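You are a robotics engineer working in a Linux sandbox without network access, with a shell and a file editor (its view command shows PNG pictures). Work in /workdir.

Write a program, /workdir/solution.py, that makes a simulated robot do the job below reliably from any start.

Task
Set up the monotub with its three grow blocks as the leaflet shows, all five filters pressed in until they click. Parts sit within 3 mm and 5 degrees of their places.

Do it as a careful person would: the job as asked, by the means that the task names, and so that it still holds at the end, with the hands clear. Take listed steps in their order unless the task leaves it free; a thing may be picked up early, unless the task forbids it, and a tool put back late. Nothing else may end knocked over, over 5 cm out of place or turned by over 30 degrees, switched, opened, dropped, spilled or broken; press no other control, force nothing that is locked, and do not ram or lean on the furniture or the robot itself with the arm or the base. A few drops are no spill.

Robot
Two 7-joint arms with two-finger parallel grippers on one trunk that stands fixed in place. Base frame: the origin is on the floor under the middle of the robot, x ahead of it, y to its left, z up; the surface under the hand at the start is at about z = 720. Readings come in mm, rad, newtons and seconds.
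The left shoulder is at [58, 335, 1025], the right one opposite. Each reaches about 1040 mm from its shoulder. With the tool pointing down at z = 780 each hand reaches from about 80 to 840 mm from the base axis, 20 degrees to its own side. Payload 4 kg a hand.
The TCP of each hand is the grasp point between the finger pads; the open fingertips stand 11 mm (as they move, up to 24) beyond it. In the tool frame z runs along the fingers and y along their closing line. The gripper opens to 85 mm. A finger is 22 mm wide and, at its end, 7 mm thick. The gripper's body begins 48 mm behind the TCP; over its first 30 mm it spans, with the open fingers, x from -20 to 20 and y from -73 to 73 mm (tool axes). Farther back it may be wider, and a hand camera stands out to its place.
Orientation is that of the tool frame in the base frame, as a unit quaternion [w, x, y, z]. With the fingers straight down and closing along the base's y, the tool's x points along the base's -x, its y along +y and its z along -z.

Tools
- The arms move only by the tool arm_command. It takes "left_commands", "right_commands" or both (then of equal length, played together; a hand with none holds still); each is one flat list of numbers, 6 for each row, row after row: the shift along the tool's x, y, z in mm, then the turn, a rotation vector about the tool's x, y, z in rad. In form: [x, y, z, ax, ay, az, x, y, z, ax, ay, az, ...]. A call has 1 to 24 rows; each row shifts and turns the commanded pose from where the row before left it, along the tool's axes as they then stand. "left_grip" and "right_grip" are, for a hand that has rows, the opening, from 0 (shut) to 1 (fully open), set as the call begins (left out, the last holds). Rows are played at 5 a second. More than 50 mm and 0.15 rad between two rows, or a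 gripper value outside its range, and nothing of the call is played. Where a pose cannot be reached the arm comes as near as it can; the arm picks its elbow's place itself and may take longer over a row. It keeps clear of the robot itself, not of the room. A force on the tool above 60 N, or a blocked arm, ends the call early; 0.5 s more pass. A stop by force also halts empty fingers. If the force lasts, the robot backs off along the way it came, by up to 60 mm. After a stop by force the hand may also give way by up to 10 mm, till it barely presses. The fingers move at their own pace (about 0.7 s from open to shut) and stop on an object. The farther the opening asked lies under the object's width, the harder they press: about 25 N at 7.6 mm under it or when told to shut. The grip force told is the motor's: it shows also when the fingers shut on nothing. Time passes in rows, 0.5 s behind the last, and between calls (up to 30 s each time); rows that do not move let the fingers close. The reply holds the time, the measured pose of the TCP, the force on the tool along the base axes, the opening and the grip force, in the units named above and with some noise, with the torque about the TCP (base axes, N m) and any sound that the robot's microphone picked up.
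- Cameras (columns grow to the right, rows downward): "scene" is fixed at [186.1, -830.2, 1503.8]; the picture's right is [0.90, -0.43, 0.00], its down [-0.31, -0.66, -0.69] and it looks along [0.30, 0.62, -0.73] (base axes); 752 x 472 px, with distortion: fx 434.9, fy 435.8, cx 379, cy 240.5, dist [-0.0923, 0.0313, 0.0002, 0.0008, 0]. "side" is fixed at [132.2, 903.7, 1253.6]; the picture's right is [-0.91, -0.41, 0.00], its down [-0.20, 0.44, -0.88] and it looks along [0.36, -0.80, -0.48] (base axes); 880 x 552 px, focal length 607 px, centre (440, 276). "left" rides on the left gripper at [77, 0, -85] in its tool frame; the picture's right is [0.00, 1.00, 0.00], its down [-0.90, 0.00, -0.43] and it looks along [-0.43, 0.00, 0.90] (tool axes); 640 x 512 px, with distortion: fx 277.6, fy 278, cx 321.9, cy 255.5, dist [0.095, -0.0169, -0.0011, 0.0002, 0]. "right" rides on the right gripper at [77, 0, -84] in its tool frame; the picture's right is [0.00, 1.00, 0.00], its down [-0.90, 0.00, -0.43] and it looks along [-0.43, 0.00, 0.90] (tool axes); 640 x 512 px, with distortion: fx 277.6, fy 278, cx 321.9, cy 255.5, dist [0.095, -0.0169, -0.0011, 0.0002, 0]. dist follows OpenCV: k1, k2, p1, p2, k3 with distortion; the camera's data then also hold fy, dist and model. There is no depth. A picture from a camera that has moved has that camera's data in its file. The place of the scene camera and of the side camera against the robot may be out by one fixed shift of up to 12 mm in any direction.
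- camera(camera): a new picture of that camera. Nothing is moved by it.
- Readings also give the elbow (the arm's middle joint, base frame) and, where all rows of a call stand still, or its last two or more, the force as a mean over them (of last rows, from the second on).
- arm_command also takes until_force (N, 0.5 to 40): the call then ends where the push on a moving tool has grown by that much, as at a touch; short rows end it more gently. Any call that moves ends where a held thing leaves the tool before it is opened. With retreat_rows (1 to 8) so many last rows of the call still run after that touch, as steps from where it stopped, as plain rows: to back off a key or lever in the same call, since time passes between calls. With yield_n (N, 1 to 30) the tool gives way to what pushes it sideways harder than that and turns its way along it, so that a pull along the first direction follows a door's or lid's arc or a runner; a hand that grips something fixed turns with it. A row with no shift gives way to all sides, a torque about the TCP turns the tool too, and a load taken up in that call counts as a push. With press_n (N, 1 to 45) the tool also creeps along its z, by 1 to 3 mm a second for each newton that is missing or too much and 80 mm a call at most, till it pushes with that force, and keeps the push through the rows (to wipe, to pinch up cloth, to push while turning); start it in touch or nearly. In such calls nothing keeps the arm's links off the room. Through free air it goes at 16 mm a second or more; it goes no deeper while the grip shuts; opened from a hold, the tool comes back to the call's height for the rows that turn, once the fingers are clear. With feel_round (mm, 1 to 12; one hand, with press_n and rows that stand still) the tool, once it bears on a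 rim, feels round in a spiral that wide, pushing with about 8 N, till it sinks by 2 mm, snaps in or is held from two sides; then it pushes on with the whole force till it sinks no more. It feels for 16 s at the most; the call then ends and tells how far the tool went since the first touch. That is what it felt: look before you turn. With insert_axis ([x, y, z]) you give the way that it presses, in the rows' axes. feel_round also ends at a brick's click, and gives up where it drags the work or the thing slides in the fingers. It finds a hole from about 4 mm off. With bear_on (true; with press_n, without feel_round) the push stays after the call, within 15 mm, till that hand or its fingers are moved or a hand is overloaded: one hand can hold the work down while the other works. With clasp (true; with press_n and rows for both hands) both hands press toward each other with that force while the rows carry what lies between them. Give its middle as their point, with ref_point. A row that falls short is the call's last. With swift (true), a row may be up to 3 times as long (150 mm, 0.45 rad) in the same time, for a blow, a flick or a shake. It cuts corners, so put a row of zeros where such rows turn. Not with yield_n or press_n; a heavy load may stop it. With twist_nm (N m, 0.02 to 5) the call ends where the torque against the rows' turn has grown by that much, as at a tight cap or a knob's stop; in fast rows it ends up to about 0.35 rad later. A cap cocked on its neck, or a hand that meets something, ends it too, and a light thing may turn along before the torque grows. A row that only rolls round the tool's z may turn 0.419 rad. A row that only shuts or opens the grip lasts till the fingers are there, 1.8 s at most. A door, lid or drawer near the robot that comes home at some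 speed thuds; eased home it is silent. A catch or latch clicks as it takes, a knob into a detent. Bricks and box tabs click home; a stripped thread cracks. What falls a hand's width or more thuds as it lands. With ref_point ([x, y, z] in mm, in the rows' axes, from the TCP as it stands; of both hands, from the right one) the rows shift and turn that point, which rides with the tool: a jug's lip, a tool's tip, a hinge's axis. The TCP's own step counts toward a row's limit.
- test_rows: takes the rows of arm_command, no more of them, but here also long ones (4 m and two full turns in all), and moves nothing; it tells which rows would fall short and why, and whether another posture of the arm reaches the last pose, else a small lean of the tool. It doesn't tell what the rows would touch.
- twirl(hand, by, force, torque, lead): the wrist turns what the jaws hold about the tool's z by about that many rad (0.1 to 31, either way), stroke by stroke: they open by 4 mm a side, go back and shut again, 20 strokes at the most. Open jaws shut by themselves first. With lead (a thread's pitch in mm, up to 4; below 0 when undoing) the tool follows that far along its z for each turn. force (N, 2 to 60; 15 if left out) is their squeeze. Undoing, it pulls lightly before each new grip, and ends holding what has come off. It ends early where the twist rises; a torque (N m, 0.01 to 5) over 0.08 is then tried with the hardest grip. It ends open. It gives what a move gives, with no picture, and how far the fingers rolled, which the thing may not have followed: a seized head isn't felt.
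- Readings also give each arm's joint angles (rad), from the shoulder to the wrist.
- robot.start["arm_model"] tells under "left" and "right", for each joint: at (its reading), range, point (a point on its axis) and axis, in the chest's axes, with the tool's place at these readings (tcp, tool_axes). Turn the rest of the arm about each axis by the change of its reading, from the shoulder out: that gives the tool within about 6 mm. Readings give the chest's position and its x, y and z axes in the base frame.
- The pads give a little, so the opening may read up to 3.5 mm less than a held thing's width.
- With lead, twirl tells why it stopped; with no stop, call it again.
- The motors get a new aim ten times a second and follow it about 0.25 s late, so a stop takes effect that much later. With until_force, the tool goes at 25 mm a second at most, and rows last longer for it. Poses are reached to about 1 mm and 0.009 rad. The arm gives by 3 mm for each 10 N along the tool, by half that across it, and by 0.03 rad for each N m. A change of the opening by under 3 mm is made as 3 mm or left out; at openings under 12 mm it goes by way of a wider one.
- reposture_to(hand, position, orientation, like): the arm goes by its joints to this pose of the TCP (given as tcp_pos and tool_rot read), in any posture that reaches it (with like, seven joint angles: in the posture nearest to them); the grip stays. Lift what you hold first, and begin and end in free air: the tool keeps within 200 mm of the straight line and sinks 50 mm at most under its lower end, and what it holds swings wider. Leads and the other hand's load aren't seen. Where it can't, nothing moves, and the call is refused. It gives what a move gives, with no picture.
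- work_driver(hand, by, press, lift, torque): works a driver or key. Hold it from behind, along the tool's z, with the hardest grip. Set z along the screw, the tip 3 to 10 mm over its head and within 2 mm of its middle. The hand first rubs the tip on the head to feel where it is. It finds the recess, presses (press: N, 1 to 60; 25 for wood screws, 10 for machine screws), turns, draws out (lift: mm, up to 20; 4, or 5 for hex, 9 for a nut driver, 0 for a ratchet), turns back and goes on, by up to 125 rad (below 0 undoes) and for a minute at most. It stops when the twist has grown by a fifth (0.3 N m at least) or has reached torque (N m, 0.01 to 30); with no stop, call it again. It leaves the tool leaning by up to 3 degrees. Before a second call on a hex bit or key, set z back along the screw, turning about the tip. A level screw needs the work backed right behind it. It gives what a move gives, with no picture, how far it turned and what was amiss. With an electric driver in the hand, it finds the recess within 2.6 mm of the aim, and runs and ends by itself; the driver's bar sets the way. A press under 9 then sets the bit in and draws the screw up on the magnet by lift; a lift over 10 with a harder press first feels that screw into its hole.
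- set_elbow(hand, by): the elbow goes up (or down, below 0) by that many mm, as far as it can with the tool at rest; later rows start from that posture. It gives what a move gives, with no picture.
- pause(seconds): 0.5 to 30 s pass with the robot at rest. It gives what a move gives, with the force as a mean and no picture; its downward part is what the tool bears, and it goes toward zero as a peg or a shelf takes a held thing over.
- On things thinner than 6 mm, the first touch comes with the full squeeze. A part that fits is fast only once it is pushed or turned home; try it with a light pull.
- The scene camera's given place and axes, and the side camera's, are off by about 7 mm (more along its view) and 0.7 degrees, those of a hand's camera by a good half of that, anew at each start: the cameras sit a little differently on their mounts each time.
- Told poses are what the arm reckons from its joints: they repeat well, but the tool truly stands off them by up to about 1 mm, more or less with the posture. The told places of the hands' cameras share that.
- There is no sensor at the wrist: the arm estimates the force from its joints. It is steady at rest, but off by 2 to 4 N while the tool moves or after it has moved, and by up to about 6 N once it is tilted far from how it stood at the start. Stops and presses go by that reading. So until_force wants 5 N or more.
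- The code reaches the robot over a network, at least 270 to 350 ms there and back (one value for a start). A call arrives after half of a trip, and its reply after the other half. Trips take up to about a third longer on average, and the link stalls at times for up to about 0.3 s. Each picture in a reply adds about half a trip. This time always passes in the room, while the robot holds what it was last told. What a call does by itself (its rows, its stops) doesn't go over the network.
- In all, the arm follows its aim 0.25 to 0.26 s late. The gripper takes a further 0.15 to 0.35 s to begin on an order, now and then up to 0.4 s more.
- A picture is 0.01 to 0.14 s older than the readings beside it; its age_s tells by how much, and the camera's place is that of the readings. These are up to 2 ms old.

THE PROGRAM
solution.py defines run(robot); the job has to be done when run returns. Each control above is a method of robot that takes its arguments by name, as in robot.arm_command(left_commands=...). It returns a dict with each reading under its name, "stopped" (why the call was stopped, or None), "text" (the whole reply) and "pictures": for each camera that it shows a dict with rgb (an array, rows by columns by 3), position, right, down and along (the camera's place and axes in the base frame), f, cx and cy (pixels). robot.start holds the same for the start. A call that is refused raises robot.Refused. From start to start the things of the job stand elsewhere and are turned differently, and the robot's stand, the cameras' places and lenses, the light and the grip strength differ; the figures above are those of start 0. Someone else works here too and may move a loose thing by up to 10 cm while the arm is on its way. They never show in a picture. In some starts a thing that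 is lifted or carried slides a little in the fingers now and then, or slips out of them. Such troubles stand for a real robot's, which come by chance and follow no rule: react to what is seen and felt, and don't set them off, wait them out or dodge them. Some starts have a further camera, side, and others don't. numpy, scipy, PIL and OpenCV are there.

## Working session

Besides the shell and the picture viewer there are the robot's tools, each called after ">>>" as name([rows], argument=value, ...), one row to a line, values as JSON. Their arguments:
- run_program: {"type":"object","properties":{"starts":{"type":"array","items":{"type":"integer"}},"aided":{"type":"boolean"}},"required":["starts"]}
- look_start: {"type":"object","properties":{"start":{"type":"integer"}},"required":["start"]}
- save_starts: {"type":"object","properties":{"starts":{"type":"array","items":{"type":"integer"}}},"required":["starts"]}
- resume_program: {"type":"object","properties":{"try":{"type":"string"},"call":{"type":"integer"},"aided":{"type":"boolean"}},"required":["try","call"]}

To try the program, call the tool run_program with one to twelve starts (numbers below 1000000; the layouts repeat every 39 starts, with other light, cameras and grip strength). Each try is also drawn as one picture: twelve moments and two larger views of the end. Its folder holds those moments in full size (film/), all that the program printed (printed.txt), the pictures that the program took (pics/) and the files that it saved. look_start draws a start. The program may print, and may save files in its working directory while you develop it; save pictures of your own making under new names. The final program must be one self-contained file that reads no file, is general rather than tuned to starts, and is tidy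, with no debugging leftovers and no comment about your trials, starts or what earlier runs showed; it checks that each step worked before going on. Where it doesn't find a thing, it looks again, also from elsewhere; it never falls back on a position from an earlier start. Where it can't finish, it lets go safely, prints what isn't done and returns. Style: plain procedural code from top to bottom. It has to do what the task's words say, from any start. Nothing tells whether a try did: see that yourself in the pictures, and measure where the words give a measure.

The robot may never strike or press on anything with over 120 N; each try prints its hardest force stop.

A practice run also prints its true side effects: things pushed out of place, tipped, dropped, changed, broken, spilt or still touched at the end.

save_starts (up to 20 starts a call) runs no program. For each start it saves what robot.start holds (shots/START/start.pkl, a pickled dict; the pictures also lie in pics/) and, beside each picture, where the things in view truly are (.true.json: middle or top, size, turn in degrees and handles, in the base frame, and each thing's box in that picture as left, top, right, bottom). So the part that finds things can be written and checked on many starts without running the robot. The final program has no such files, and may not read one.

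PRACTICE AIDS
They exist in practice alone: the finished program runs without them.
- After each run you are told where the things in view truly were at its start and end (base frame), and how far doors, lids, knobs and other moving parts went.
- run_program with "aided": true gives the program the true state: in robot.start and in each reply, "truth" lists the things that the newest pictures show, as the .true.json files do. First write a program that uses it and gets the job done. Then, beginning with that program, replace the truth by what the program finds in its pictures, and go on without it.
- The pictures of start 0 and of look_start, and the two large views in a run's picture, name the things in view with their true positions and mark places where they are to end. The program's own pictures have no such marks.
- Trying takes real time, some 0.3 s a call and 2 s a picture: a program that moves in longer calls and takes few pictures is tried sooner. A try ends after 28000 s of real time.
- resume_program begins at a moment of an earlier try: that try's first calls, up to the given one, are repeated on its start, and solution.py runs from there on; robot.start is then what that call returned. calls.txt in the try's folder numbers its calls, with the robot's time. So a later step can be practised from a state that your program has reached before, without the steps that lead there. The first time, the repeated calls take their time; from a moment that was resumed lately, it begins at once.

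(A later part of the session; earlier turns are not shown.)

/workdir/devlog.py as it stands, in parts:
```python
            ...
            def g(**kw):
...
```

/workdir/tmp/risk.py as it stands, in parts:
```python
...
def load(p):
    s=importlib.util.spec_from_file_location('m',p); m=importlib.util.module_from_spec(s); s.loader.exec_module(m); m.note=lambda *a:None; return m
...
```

```bash
cd /workdir && cat > tmp/gtl.py <<'E'
"""timeline of grid and blocks against the tub, from the truth in an aided run"""
import sys,glob,pickle,numpy as np
def rot(a): a=np.radians(a); return np.array([[np.cos(a),np.sin(a)],[-np.sin(a),np.cos(a)]])
for d in sorted(sum([glob.glob(a) for a in sys.argv[1:]],[])):
    log=pickle.load(open(d+'/log.pkl','rb')); last=None; print(d)
    for i,(nm,kw,r) in enumerate(log):
        T=r.get('truth') or []
        tub=[t for t in T if t['name']=='monotub']; g=[t for t in T if t['name']=='drain grid']
        if not tub or not g or abs(g[0]['centre'][2]-744)>1: continue
        tub=tub[0]
        B=sorted([t for t in T if t['name']=='grow block' and abs(t['centre'][2]-762)<2],key=lambda t:(rot(tub['yaw'])@(np.array(t['centre'][:2])-tub['centre'][:2]))[0])
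        s=' '.join('%s'%(rot(tub['yaw'])@(np.array(t['centre'][:2])-tub['centre'][:2])).round(1)+'%+.0f'%((t['yaw']-tub['yaw']+90)%180-90) for t in g+B)
        s='tub %s %s | '%(tub['centre'][:2],tub['yaw'])+s
        if s!=last: print('  ',i,s)
        last=s
E
python3 tmp/gtl.py 'runs/045_start275' 'runs/045_start276' 'runs/045_start270' | cut -c1-150; grep -h -E 'CONTENT|PULL|CHECK' runs/045_start275/log.txt runs/045_start276/log.txt
```

```text
runs/045_start270
   36 tub [589.0, -111.0] 163.0 | [-0.3  1. ]+0
   37 tub [589.0, -111.0] 163.0 | [0. 0.]+0
   59 tub [589.0, -111.0] 163.0 | [0. 0.]+0 [0. 0.]+0
   90 tub [589.0, -111.0] 163.0 | [0. 0.]+0 [-79.1  -1.2]+0 [0. 0.]+0
   92 tub [589.0, -111.0] 163.0 | [0. 0.]+0 [-80.4  -0.5]+0 [0. 0.]+0
   93 tub [589.0, -111.0] 163.0 | [0. 0.]+0 [-80.4  -0.5]-1 [0. 0.]+0
   94 tub [589.0, -111.0] 163.0 | [0. 0.]+0 [-82.3  -1.1]-1 [0. 0.]+0
   124 tub [589.0, -111.0] 163.0 | [-1.2  0.7]+0 [-83.5  -0.4]-1 [-1.2  0.7]+0 [78.2  0.9]+0
   126 tub [589.0, -111.0] 163.0 | [-1.2  0.7]+0 [-83.5  -0.4]-1 [-1.2  0.7]+0 [79.1  1.2]+0
   127 tub [589.0, -111.0] 163.0 | [-1.2  0.7]+0 [-83.5  -0.4]-1 [-1.2  0.7]+0 [81.   1.8]+1
   128 tub [589.0, -111.0] 163.0 | [-1.2  0.7]+0 [-83.5  -0.4]-1 [-1.2  0.7]+0 [82.3  1.1]+1
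   161 tub [589.0, -111.0] 163.0 | [-1.5  1.6]+0 [-83.5  -0.4]-1 [-1.2  0.7]+0 [82.3  1.1]+1
   162 tub [590.0, -112.0] 163.0 | [-0.3  1. ]+0 [-82.9   0.8]-1 [-1.2  0.7]+0 [83.2  1.4]+0
   163 tub [590.0, -112.0] 163.0 | [-0.6  1.9]+0 [-82.9   0.8]-1 [-1.2  0.7]+0 [83.2  1.4]+0
   166 tub [590.0, -112.0] 163.0 | [-0.3  1. ]+0 [-82.6  -0.1]-1 [-1.2  0.7]+0 [83.2  1.4]+0
   167 tub [590.0, -112.0] 163.0 | [-1.2  0.7]+0 [-83.5  -0.4]-1 [-1.2  0.7]+0 [82.3  1.1]+1
   202 tub [589.0, -113.0] 163.0 | [-1.2  0.7]+0 [-83.5  -0.4]-1 [-1.  -0.3]+0 [82.6  0.1]+0
   203 tub [589.0, -113.0] 163.0 | [-1.2  0.7]+0 [-83.5  -0.4]-1 [-1.2  0.7]+0 [82.3  1.1]+0
   204 tub [589.0, -114.0] 163.0 | [-1.2  0.7]+0 [-83.5  -0.4]-1 [-1.2  0.7]+0 [82.6  0.1]+0
   208 tub [589.0, -114.0] 163.0 | [-1.2  0.7]+0 [-83.5  -0.4]-1 [-1.  -0.3]+0 [82.6  0.1]+0
   210 tub [589.0, -114.0] 163.0 | [-1.2  0.7]+0 [-83.5  -0.4]-1 [-1.9 -0.6]+0 [82.6  0.1]+0
   211 tub [590.0, -114.0] 163.0 | [-0.3  1. ]+0 [-82.6  -0.1]-1 [-1.  -0.3]+0 [83.5  0.4]+0
   233 tub [590.0, -114.0] 163.0 | [-1.2  0.7]+0 [-83.5  -0.4]-1 [-1.  -0.3]+0 [82.6  0.1]+0
   240 tub [590.0, -114.0] 163.0 | [-1.2  0.7]+0 [-83.5  -0.4]-1 [-1.2  0.7]+0 [82.6  0.1]+0
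   241 tub [590.0, -114.0] 163.0 | [-1.2  0.7]+0 [-83.8   0.5]-2 [-1.2  0.7]+0 [82.3  1.1]+0
   242 tub [590.0, -115.0] 163.0 | [-1.2  0.7]-1 [-83.8   0.5]-2 [-1.2  0.7]+0 [82.6  0.1]+0
   243 tub [590.0, -115.0] 163.0 | [-1.2  0.7]-1 [-83.8   0.5]-2 [-1.2  0.7]-1 [82.6  0.1]+0
   244 tub [590.0, -115.0] 162.0 | [-1.6  1.6]+0 [-84.1   0. ]-1 [-1.3  0.6]+0 [82.5  1.6]+1
   245 tub [590.0, -116.0] 162.0 | [-1.3  0.6]+0 [-83.8  -0.9]-1 [-1.3  0.6]+0 [82.9  0.6]+1
   246 tub [590.0, -117.0] 162.0 | [-1.3  0.6]+0 [-82.9  -0.6]-1 [-1.3  0.6]+0 [82.9  0.6]+0
   247 tub [590.0, -117.0] 162.0 | [-1.3  0.6]+0 [-83.2   0.3]-2 [-1.3  0.6]+0 [82.9  0.6]+0
   249 tub [590.0, -117.0] 162.0 | [-1.3  0.6]+0 [-83.2   0.3]-1 [-1.3  0.6]+0 [82.9  0.6]+0
   250 tub [590.0, -116.0] 162.0 | [-1.3  0.6]+0 [-83.2   0.3]-1 [-1.3  0.6]+0 [82.5  1.6]+0
   251 tub [590.0, -116.0] 162.0 | [-1.3  0.6]+0 [-83.8  -0.9]-1 [-1.3  0.6]+0 [82.9  0.6]+1
   252 tub [589.0, -114.0] 163.0 | [-0.3  1. ]-1 [-82.9   0.8]-2 [-1.2  0.7]+0 [82.6  0.1]+0
   285 tub [589.0, -115.0] 163.0 | [-0.3  1. ]-1 [-82.9   0.8]-2 [-1.2  0.7]-1 [82.6  0.1]+0
   286 tub [588.0, -115.0] 162.0 | [-1.3  0.6]+0 [-83.8  -0.9]-1 [-1.3  0.6]+0 [81.6  1.3]+1
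   287 tub [588.0, -115.0] 162.0 | [-1.3  0.6]+0 [-83.8  -0.9]-1 [-1.3  0.6]+0 [82.5  1.6]+1
   288 tub [588.0, -116.0] 162.0 | [-1.3  0.6]+0 [-83.8  -0.9]-1 [-1.3  0.6]+0 [82.5  1.6]+1
   294 tub [588.0, -116.0] 162.0 | [-1.3  0.6]+0 [-83.8  -0.9]-1 [-1.  -0.3]+0 [82.9  0.6]+1
   421 tub [588.0, -115.0] 162.0 | [-1.6  1.6]+0 [-84.1   0. ]-1 [-1.3  0.6]+0 [82.5  1.6]+1
   427 tub [588.0, -115.0] 162.0 | [-1.6  1.6]+0 [-84.1   0. ]-1 [-1.3  0.6]+0 [81.6  1.3]+1
   429 tub [589.0, -115.0] 162.0 | [-0.6  1.9]+0 [-83.2   0.3]-1 [-1.3  0.6]+0 [82.5  1.6]+1
runs/045_start275
   38 tub [592.0, 101.0] 3.0 | [0.1 2. ]+0
   61 tub [592.0, 101.0] 3.0 | [0.1 2. ]+0 [0.1 1. ]+1
   62 tub [592.0, 101.0] 3.0 | [0.1 2. ]+0 [1.1 0.9]+1
   86 tub [592.0, 101.0] 3.0 | [0.1 2. ]+0 [0.1 1. ]+0 [79.2  1.9]+0
   87 tub [592.0, 101.0] 3.0 | [0.1 2. ]+0 [0.1 1. ]+1 [79.2  1.9]+0
   88 tub [592.0, 101.0] 3.0 | [0.1 2. ]+0 [0.1 1. ]+1 [80.2  1.8]+0
   89 tub [592.0, 101.0] 3.0 | [0.1 2. ]+0 [0.1 1. ]+1 [81.2  1.8]+0
   90 tub [592.0, 101.0] 3.0 | [0.1 2. ]+0 [0.1 1. ]+1 [82.2  1.7]+0
   112 tub [592.0, 101.0] 3.0 | [0.1 2. ]+0 [-79.    2.1]+0 [0.1 1. ]+1 [82.2  1.7]+0
   113 tub [592.0, 101.0] 3.0 | [0.1 2. ]+0 [-80.    2.2]+0 [0.1 1. ]+0 [82.2  1.7]+0
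   114 tub [592.0, 101.0] 3.0 | [0.1 2. ]+0 [-80.    2.2]+0 [0.1 1. ]+1 [82.2  1.7]+0
   115 tub [592.0, 101.0] 3.0 | [0.1 2. ]+0 [-81.    2.2]+0 [0.1 1. ]+1 [82.2  1.7]+0
   116 tub [592.0, 101.0] 3.0 | [0.1 2. ]+0 [-82.    2.3]+0 [0.1 1. ]+1 [82.2  1.7]+0
   117 tub [592.0, 101.0] 3.0 | [0.1 2. ]+0 [-83.    2.3]+0 [0.1 1. ]+1 [82.2  1.7]+0
   123 tub [592.0, 101.0] 3.0 | [0.1 2. ]+0 [-83.    2.3]+0 [0.1 1. ]+0 [82.2  1.7]+0
   124 tub [564.0, 100.0] 3.0 | [0.1 1. ]+0 [-82.    2.3]+0 [1.1 0.9]+0 [83.1  0.6]+0
   126 tub [564.0, 100.0] 3.0 | [0.1 1. ]+0 [-83.    2.3]+0 [0.1 1. ]+0 [83.1  0.6]+0
   144 tub [564.0, 100.0] 3.0 | [0.1 1. ]+0 [-83.    2.3]+0 [0.1 1. ]+0 [82.1  0.7]+0
   149 tub [563.0, 100.0] 3.0 | [0.1 2. ]+0 [-83.    2.3]+0 [0.1 1. ]+0 [82.2  1.7]+0
   154 tub [563.0, 101.0] 3.0 | [0.1 1. ]+0 [-83.    1.3]+0 [0. 0.]+1 [82.1  0.7]+0
   155 tub [563.0, 101.0] 3.0 | [0.1 1. ]+0 [-83.    1.3]+0 [0.1 1. ]+1 [82.2  1.7]+0
   156 tub [562.0, 102.0] 3.0 | [1.1 0.9]+0 [-82.    1.3]+1 [ 1.  -0.1]+1 [83.1  0.6]+0
   157 tub [562.0, 102.0] 4.0 | [1.1 1.9]-1 [-82.    2.7]+0 [1.1 0.9]+0 [83.2  0.2]-1
   158 tub [562.0, 102.0] 4.0 | [0.1 2. ]-1 [-82.    2.7]+0 [1.1 0.9]+0 [83.2  0.2]-1
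   159 tub [563.0, 102.0] 4.0 | [0.1 2. ]-1 [-83.    2.8]+0 [0.1 1. ]+0 [82.2  0.3]-1
   160 tub [563.0, 102.0] 3.0 | [0.1 1. ]+0 [-82.    1.3]+1 [0.1 1. ]+1 [83.2  1.6]+0
   161 tub [563.0, 101.0] 3.0 | [1.1 1.9]+0 [-82.    2.3]+0 [1.1 0.9]+0 [83.2  1.6]+0
   162 tub [564.0, 101.0] 3.0 | [0.1 1. ]+0 [-83.    1.3]+0 [0. 0.]+0 [82.1  0.7]+0
   163 tub [564.0, 100.0] 3.0 | [0.1 2. ]+0 [-83.    2.3]+0 [0.1 1. ]+0 [82.1  0.7]+0
   186 tub [563.0, 100.0] 3.0 | [1.1 1.9]+0 [-82.    2.3]+0 [1.1 0.9]+0 [83.1  0.6]+0
   188 tub [563.0, 100.0] 3.0 | [0.1 2. ]+0 [-82.    2.3]+0 [1.1 0.9]+0 [83.1  0.6]+0
   193 tub [563.0, 100.0] 3.0 | [0.1 1. ]+0 [-82.    2.3]+0 [1.1 0.9]+0 [83.1  0.6]+0
   195 tub [563.0, 100.0] 3.0 | [0.1 2. ]+0 [-82.    2.3]+0 [0.1 1. ]+1 [83.2  1.6]+0
   196 tub [563.0, 100.0] 3.0 | [0.1 2. ]+0 [-83.    2.3]+1 [0.1 1. ]+1 [82.2  1.7]+0
   197 tub [563.0, 101.0] 3.0 | [0.1 1. ]+0 [-83.    1.3]+1 [0. 0.]+1 [82.1  0.7]+0
   198 tub [562.0, 101.0] 4.0 | [1.1 1.9]+0 [-82.    2.7]+0 [1.1 0.9]+0 [83.2  0.2]+0
   199 tub [562.0, 101.0] 4.0 | [0.1 2. ]+0 [-82.    2.7]+0 [1.1 0.9]+0 [83.3  1.2]+0
   200 tub [562.0, 102.0] 4.0 | [0.1 1. ]+0 [-82.1   1.7]+0 [ 1.  -0.1]+0 [83.2  0.2]+0
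   201 tub [562.0, 102.0] 4.0 | [1.1 0.9]+0 [-82.1   1.7]+0 [ 1.  -0.1]+0 [83.2  0.2]+0
   203 tub [563.0, 101.0] 4.0 | [0.1 2. ]+0 [-83.    2.8]+0 [0.1 1. ]+0 [83.2  0.2]+0
   204 tub [563.0, 101.0] 4.0 | [0.1 2. ]-1 [-82.    2.7]+0 [1.1 0.9]+0 [83.2  0.2]-1
   205 tub [563.0, 101.0] 4.0 | [1.1 1.9]-1 [-82.    2.7]+0 [1.1 0.9]+0 [83.2  0.2]-1
   206 tub [564.0, 101.0] 4.0 | [0.1 2. ]-1 [-83.    2.8]+0 [0.1 1. ]+0 [82.2  0.3]-1
   229 tub [564.0, 101.0] 4.0 | [0.1 2. ]-1 [-83.    2.8]+0 [0.1 1. ]+0 [83.2  0.2]-1
   232 tub [564.0, 101.0] 4.0 | [0.1 2. ]-1 [-82.    2.7]+0 [0.1 1. ]+0 [83.2  0.2]-1
   237 tub [564.0, 102.0] 4.0 | [0.1 1. ]+0 [-83.1   1.8]+0 [0. 0.]+0 [82.2  0.3]+0
   238 tub [564.0, 102.0] 4.0 | [0.1 1. ]+0 [-83.    2.8]+0 [0.1 1. ]+0 [82.2  0.3]+0
   239 tub [563.0, 102.0] 4.0 | [1.1 1.9]+0 [-82.    2.7]+0 [1.1 0.9]+0 [83.3  1.2]+0
   240 tub [563.0, 103.0] 4.0 | [0.1 1. ]+0 [-82.1   1.7]+0 [1.1 0.9]+0 [83.3  1.2]+0
   242 tub [563.0, 104.0] 5.0 | [0.1 1. ]-1 [-83.    3.2]+0 [0.1 1. ]+0 [82.3 -0.2]-1
   243 tub [563.0, 104.0] 5.0 | [0.2 2. ]-1 [-83.    3.2]+0 [0.1 1. ]+0 [82.3 -0.2]-1
   244 tub [563.0, 104.0] 5.0 | [0.1 1. ]-1 [-83.    3.2]+0 [0.1 1. ]+0 [82.3 -0.2]-1
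   245 tub [563.0, 104.0] 4.0 | [0.1 1. ]+0 [-83.1   1.8]+1 [0. 0.]+1 [82.3  1.3]+0
   246 tub [563.0, 103.0] 4.0 | [0.1 2. ]+0 [-82.1   1.7]+0 [0.1 1. ]+1 [82.3  1.3]+0
   247 tub [563.0, 103.0] 4.0 | [0.1 2. ]+0 [-82.1   1.7]+0 [1.1 0.9]+0 [83.3  1.2]+0
   248 tub [563.0, 102.0] 4.0 | [1.1 1.9]+0 [-82.    2.7]+0 [1.1 0.9]+0 [83.3  1.2]+0
   249 tub [563.0, 102.0] 4.0 | [0.1 1. ]+0 [-82.    2.7]+0 [1.1 0.9]+0 [83.2  0.2]+0
   273 tub [563.0, 102.0] 4.0 | [1.1 0.9]+0 [-82.    2.7]+0 [1.1 0.9]+0 [83.2  0.2]+0
   275 tub [564.0, 102.0] 4.0 | [0.1 1. ]+0 [-83.    2.8]+0 [0.1 1. ]+0 [82.2  0.3]+0
   276 tub [564.0, 102.0] 4.0 | [0.1 1. ]-1 [-83.    2.8]+0 [0.1 1. ]+0 [82.2  0.3]-1
   278 tub [565.0, 102.0] 4.0 | [0.1 2. ]-1 [-83.    2.8]+0 [0.1 1. ]+0 [82.2  0.3]-1
   279 tub [565.0, 102.0] 3.0 | [0.1 2. ]+0 [-83.    1.3]+1 [0.1 1. ]+1 [82.2  1.7]+0
   280 tub [565.0, 102.0] 4.0 | [0.1 2. ]-1 [-83.    2.8]+0 [0.1 1. ]+0 [82.2  0.3]-1
   282 tub [564.0, 103.0] 4.0 | [1.1 0.9]-1 [-82.    2.7]+0 [ 1.  -0.1]+0 [83.2  0.2]-1
   284 tub [564.0, 103.0] 4.0 | [0.1 2. ]-1 [-82.    2.7]+0 [1.1 0.9]+0 [83.2  0.2]-1
   285 tub [563.0, 104.0] 4.0 | [1.1 0.9]-1 [-82.    2.7]+0 [ 1.  -0.1]+0 [83.2  0.2]-1
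   286 tub [563.0, 104.0] 4.0 | [1.1 0.9]-1 [-82.    2.7]+0 [1.1 0.9]+0 [83.2  0.2]-1
   288 tub [563.0, 104.0] 4.0 | [0.1 2. ]-1 [-82.    2.7]+0 [1.1 0.9]+0 [83.2  0.2]-1
   289 tub [563.0, 104.0] 4.0 | [0.1 2. ]+0 [-82.    2.7]+0 [1.1 0.9]+0 [83.2  0.2]-1
   290 tub [563.0, 104.0] 4.0 | [0.1 2. ]-1 [-82.    2.7]+0 [1.1 0.9]+0 [83.2  0.2]-1
   293 tub [563.0, 104.0] 4.0 | [0.1 1. ]-1 [-82.    2.7]+0 [1.1 0.9]+0 [83.2  0.2]-1
   413 tub [563.0, 104.0] 4.0 | [1.1 0.9]-1 [-82.    2.7]+0 [1.1 0.9]+0 [83.2  0.2]-1
   419 tub [563.0, 104.0] 4.0 | [1.1 1.9]-1 [-82.    2.7]+0 [1.1 0.9]+0 [83.2  0.2]-1
   420 tub [564.0, 104.0] 4.0 | [0.1 2. ]-1 [-83.    2.8]+0 [0.1 1. ]+0 [82.2  0.3]-1
runs/045_start276
   36 tub [602.0, -98.0] -161.0 | [1.3 0.6]+0
   60 tub [602.0, -98.0] -161.0 | [1.3 0.6]+0 [1.3 0.6]+0
   83 tub [602.0, -98.0] -161.0 | [1.3 0.6]+0 [-78.1   0.5]+0 [1.3 0.6]+0
   85 tub [602.0, -98.0] -161.0 | [1.3 0.6]+0 [-79.4  -0.2]-1 [1.3 0.6]+0
   86 tub [602.0, -98.0] -161.0 | [1.3 0.6]+0 [-81.3   0.5]-1 [1.3 0.6]+0
   115 tub [602.0, -98.0] -161.0 | [1.3 0.6]+0 [-81.3   0.5]-1 [1.3 0.6]+0 [80.3 -0.2]+0
   116 tub [602.0, -98.0] -161.0 | [0.3 0.9]+0 [-81.3   0.5]-1 [1.3 0.6]+0 [80.3 -0.2]+0
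   118 tub [602.0, -98.0] -161.0 | [0.3 0.9]+0 [-81.3   0.5]-1 [1.3 0.6]+0 [81.6  0.5]+0
   119 tub [602.0, -98.0] -161.0 | [1.3 0.6]+0 [-81.3   0.5]-1 [1.3 0.6]+0 [82.9  1.1]+0
   120 tub [602.0, -98.0] -161.0 | [1.3 0.6]+0 [-81.3   0.5]-1 [1.3 0.6]+0 [83.8  0.8]+1
   143 tub [600.0, -97.0] -160.0 | [0.7 1.9]-1 [-81.2   1.9]-1 [1.3 0.6]-1 [83.2  0.6]+0
   144 tub [600.0, -97.0] -160.0 | [0.7 1.9]-1 [-81.2   1.9]-2 [1.3 0.6]-1 [83.2  0.6]+0
   148 tub [600.0, -97.0] -160.0 | [0.7 1.9]-1 [-81.2   1.9]-2 [0.3 0.9]-1 [83.2  0.6]+0
   150 tub [601.0, -97.0] -160.0 | [1.6 1.5]-1 [-80.3   1.6]-1 [1.3 0.6]-1 [84.2  0.2]+0
   151 tub [601.0, -97.0] -160.0 | [1.3 0.6]-1 [-80.7   0.6]-1 [1.3 0.6]-1 [83.8 -0.7]+0
   153 tub [601.0, -97.0] -160.0 | [1.3 0.6]-1 [-80.7   0.6]-1 [ 0.9 -0.3]-1 [83.8 -0.7]+0
   154 tub [601.0, -96.0] -160.0 | [0.7 1.9]+0 [-81.6   1. ]-1 [1.3 0.6]-1 [83.2  0.6]+0
   155 tub [602.0, -95.0] -160.0 | [1.6 1.5]+0 [-80.7   0.6]-1 [1.3 0.6]+0 [84.5  1.2]+0
   158 tub [602.0, -96.0] -160.0 | [1.3 0.6]+0 [-80.7   0.6]-1 [ 0.9 -0.3]+0 [83.2  0.6]+0
   159 tub [602.0, -96.0] -160.0 | [0.3 0.9]-1 [-81.6   1. ]-1 [0.3 0.9]-1 [83.2  0.6]+0
   160 tub [602.0, -96.0] -160.0 | [0.7 1.9]-1 [-81.2   1.9]-1 [0.3 0.9]-1 [83.2  0.6]+0
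   161 tub [602.0, -96.0] -160.0 | [0.7 1.9]-1 [-81.2   1.9]-2 [0.3 0.9]-1 [83.2  0.6]+0
   162 tub [602.0, -97.0] -160.0 | [0.3 0.9]-1 [-81.2   1.9]-2 [1.3 0.6]-1 [82.9 -0.4]+0
   192 tub [602.0, -97.0] -160.0 | [1.3 0.6]-1 [-80.7   0.6]-1 [ 0.9 -0.3]-1 [83.8 -0.7]+0
   193 tub [600.0, -96.0] -160.0 | [0.7 1.9]+0 [-81.2   1.9]-1 [0.3 0.9]-1 [83.2  0.6]+0
   195 tub [600.0, -96.0] -160.0 | [0.7 1.9]-1 [-81.2   1.9]-1 [0.3 0.9]-1 [83.2  0.6]+0
   197 tub [601.0, -97.0] -160.0 | [1.3 0.6]-1 [-81.6   1. ]-1 [1.3 0.6]-1 [83.8 -0.7]+0
   198 tub [601.0, -97.0] -160.0 | [0.3 0.9]-1 [-81.6   1. ]-1 [1.3 0.6]-1 [83.8 -0.7]+0
   199 tub [601.0, -97.0] -160.0 | [0.3 0.9]-1 [-81.6   1. ]-1 [0.3 0.9]-1 [82.9 -0.4]+0
   200 tub [601.0, -97.0] -160.0 | [0.3 0.9]-1 [-81.6   1. ]-2 [0. 0.]-1 [82.9 -0.4]+0
   201 tub [602.0, -97.0] -160.0 | [1.3 0.6]-1 [-80.7   0.6]-2 [ 0.9 -0.3]-1 [83.8 -0.7]+0
   202 tub [602.0, -96.0] -160.0 | [1.6 1.5]-1 [-81.2   1.9]-1 [1.3 0.6]-1 [84.2  0.2]+0
   203 tub [602.0, -96.0] -160.0 | [0.7 1.9]-1 [-81.2   1.9]-1 [1.3 0.6]-1 [83.2  0.6]+0
   204 tub [602.0, -96.0] -160.0 | [0.3 0.9]-1 [-81.2   1.9]-1 [1.3 0.6]-1 [82.9 -0.4]+0
   205 tub [603.0, -95.0] -160.0 | [1.6 1.5]-1 [-80.3   1.6]-1 [1.3 0.6]-1 [84.2  0.2]+0
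   206 tub [603.0, -95.0] -160.0 | [1.3 0.6]+0 [-80.7   0.6]-1 [1.3 0.6]-1 [83.2  0.6]+0
   207 tub [604.0, -94.0] -160.0 | [1.6 1.5]+0 [-80.7   0.6]-1 [1.3 0.6]+0 [84.2  0.2]+0
   208 tub [604.0, -93.0] -160.0 | [0.7 1.9]+0 [-81.6   1. ]-1 [1.3 0.6]+0 [83.6  1.5]+1
   209 tub [604.0, -93.0] -160.0 | [0.7 1.9]+0 [-81.6   1. ]-1 [1.3 0.6]+0 [83.2  0.6]+1
   210 tub [604.0, -93.0] -160.0 | [0.7 1.9]+0 [-81.6   1. ]-1 [0.3 0.9]+0 [83.2  0.6]+1
   211 tub [604.0, -93.0] -160.0 | [0.7 1.9]+0 [-81.6   1. ]-1 [0.3 0.9]+0 [83.6  1.5]+1
   214 tub [605.0, -93.0] -160.0 | [1.6 1.5]+0 [-80.7   0.6]-1 [1.3 0.6]+0 [84.5  1.2]+0
   215 tub [605.0, -94.0] -160.0 | [1.3 0.6]+0 [-80.7   0.6]-1 [1.3 0.6]+0 [84.2  0.2]+0
   218 tub [607.0, -94.0] -160.0 | [1.3 0.6]-1 [-80.3   1.6]-1 [1.3 0.6]-1 [83.8 -0.7]+0
   240 tub [607.0, -94.0] -160.0 | [1.3 0.6]-1 [-81.2   1.9]-1 [1.3 0.6]-1 [83.8 -0.7]+0
   243 tub [607.0, -94.0] -160.0 | [0.3 0.9]-1 [-81.6   1. ]-1 [1.3 0.6]-1 [82.9 -0.4]+0
   248 tub [607.0, -94.0] -160.0 | [0.3 0.9]-1 [-81.6   1. ]-1 [ 0.9 -0.3]-1 [82.9 -0.4]+0
   249 tub [607.0, -93.0] -160.0 | [0.3 0.9]+0 [-81.6   1. ]-1 [0.3 0.9]+0 [83.2  0.6]+0
   251 tub [607.0, -92.0] -159.0 | [0.4 0.9]-1 [-81.6   2.4]-2 [1.3 0.6]-1 [83.2 -0.9]+0
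   252 tub [607.0, -92.0] -159.0 | [0.4 0.9]-1 [-81.9   1.5]-2 [1.3 0.6]-1 [83.2 -0.9]+0
   253 tub [607.0, -92.0] -159.0 | [0.4 0.9]-1 [-81.9   1.5]-2 [0.4 0.9]-1 [83.2 -0.9]+0
   254 tub [607.0, -91.0] -159.0 | [0.4 0.9]-1 [-81.9   1.5]-1 [0.4 0.9]-1 [83.6  0.1]+0
   255 tub [607.0, -91.0] -159.0 | [0.4 0.9]+0 [-81.9   1.5]-1 [0.4 0.9]-1 [82.6  0.4]+0
   256 tub [608.0, -91.0] -159.0 | [1.3 0.6]-1 [-81.    1.1]-1 [1.3 0.6]-1 [83.6  0.1]+0
   258 tub [608.0, -91.0] -159.0 | [1.7 1.5]-1 [-80.6   2. ]-1 [1.3 0.6]-1 [83.6  0.1]+0
   259 tub [608.0, -91.0] -159.0 | [1.7 1.5]-1 [-80.6   2. ]-2 [1.3 0.6]-1 [83.6  0.1]+0
   260 tub [608.0, -92.0] -159.0 | [1.3 0.6]-1 [-81.    1.1]-2 [1.3 0.6]-1 [83.2 -0.9]+0
   261 tub [607.0, -92.0] -160.0 | [0.7 1.9]+0 [-81.6   1. ]-1 [0.3 0.9]+0 [83.6  1.5]+1
   263 tub [607.0, -93.0] -160.0 | [0.3 0.9]+0 [-81.6   1. ]-1 [ 0.9 -0.3]+0 [83.2  0.6]+1
   264 tub [607.0, -93.0] -160.0 | [0.3 0.9]+0 [-81.6   1. ]-1 [ 0.9 -0.3]+0 [83.2  0.6]+0
   286 tub [608.0, -92.0] -160.0 | [1.6 1.5]+0 [-80.7   0.6]-1 [1.3 0.6]+0 [84.5  1.2]+0
   289 tub [608.0, -92.0] -160.0 | [1.6 1.5]+0 [-80.7   0.6]-1 [1.3 0.6]+0 [84.2  0.2]+0
   293 tub [608.0, -92.0] -160.0 | [1.3 0.6]+0 [-80.7   0.6]-1 [1.3 0.6]+0 [84.2  0.2]+1
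   294 tub [608.0, -92.0] -160.0 | [1.3 0.6]+0 [-80.7   0.6]-1 [1.3 0.6]+0 [83.2  0.6]+1
   295 tub [608.0, -91.0] -159.0 | [0.7 1.9]-1 [-80.6   2. ]-2 [1.3 0.6]-1 [83.6  0.1]+0
   296 tub [608.0, -91.0] -159.0 | [0.4 0.9]-1 [-81.9   1.5]-1 [0. 0.]-1 [83.2 -0.9]+0
   297 tub [608.0, -90.0] -159.0 | [0.7 1.9]-1 [-81.6   2.4]-1 [0.4 0.9]-1 [83.6  0.1]+0
   298 tub [609.0, -90.0] -159.0 | [1.3 0.6]-1 [-81.    1.1]-1 [1.3 0.6]-1 [83.6  0.1]+0
   299 tub [609.0, -89.0] -159.0 | [0.7 1.9]+0 [-81.    1.1]-1 [1.3 0.6]-1 [83.9  1. ]+0
   300 tub [609.0, -89.0] -159.0 | [0.7 1.9]+0 [-81.    1.1]-1 [1.3 0.6]-1 [83.6  0.1]+0
   301 tub [609.0, -89.0] -159.0 | [0.7 1.9]+0 [-81.    1.1]-1 [1.3 0.6]-1 [83.9  1. ]+0
   302 tub [609.0, -90.0] -159.0 | [0.4 0.9]-1 [-81.    1.1]-1 [1.3 0.6]-1 [83.6  0.1]+0
   303 tub [609.0, -90.0] -159.0 | [1.7 1.5]-1 [-81.    1.1]-1 [1.3 0.6]-1 [83.6  0.1]+0
   304 tub [609.0, -90.0] -159.0 | [1.7 1.5]-1 [-80.6   2. ]-1 [1.3 0.6]-1 [83.6  0.1]+0
   446 tub [609.0, -90.0] -159.0 | [1.7 1.5]-1 [-80.6   2. ]-1 [1.3 0.6]-1 [84.5 -0.3]+0
   457 tub [609.0, -90.0] -159.0 | [1.7 1.5]-1 [-80.6   2. ]-1 [1.3 0.6]-1 [83.6  0.1]+0
   471 tub [609.0, -90.0] -159.0 | [0.7 1.9]-1 [-80.6   2. ]-1 [1.3 0.6]-1 [83.6  0.1]+0
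65 t166 CONTENT drain grid (0.8 1.8 4.0 | -0.0 0.0 -0.2)
93 t222 CONTENT drain grid (0.0 1.8 4.0 | -0.0 -0.0 -0.1)
93 t222 CONTENT grow block (0.2 0.5 12.0 | -0.0 -0.0 0.2)
119 t275 CONTENT drain grid (0.2 1.9 4.0 | -0.0 -0.0 -0.2)
119 t275 CONTENT grow block (81.8 0.6 12.0 | -0.0 -0.0 -0.2)
119 t275 CONTENT grow block (-0.1 0.6 12.0 | -0.0 -0.0 0.2)
119 t275 PULL left [-30.  -2.   0.]
305 t684 CONTENT drain grid (0.6 1.7 4.0 | -0.0 -0.0 -0.1)
305 t684 CONTENT grow block (83.0 0.9 12.0 | -0.0 -0.0 -0.1)
305 t684 CONTENT grow block (0.5 0.6 12.0 | -0.0 0.0 0.3)
305 t684 CONTENT grow block (-82.7 2.1 12.0 | -0.0 -0.0 0.1)
305 t684 CHECK 1.03 0.88 66
305 t684 CHECK 1.76 0.94 66
305 t684 CHECK 2.1 0.87 66
64 t158 CONTENT drain grid (-1.1 -0.9 4.0 | -0.0 0.0 -0.5)
90 t208 CONTENT drain grid (-1.3 -1.0 4.0 | -0.0 0.0 -0.5)
90 t208 CONTENT grow block (-1.4 -0.6 12.0 | 0.0 -0.0 -0.5)
122 t268 CONTENT drain grid (-1.2 -0.8 4.0 | 0.0 0.0 -0.6)
122 t268 CONTENT grow block (-1.3 -0.8 12.0 | 0.0 -0.0 -0.8)
122 t268 CONTENT grow block (80.4 -1.5 12.0 | 0.0 -0.0 -1.6)
315 t660 CONTENT drain grid (-0.6 -1.3 4.0 | 0.0 0.0 -0.5)
315 t660 CONTENT grow block (-83.5 -0.0 12.0 | -0.0 -0.0 0.1)
315 t660 CONTENT grow block (-0.9 -0.4 12.0 | 0.0 0.0 -0.8)
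315 t660 CONTENT grow block (81.3 -1.2 12.0 | -0.0 -0.0 -1.3)
315 t660 CHECK 1.01 0.94 66
315 t660 CHECK 1.4 0.94 66
315 t660 CHECK 1.7 0.86 66
```

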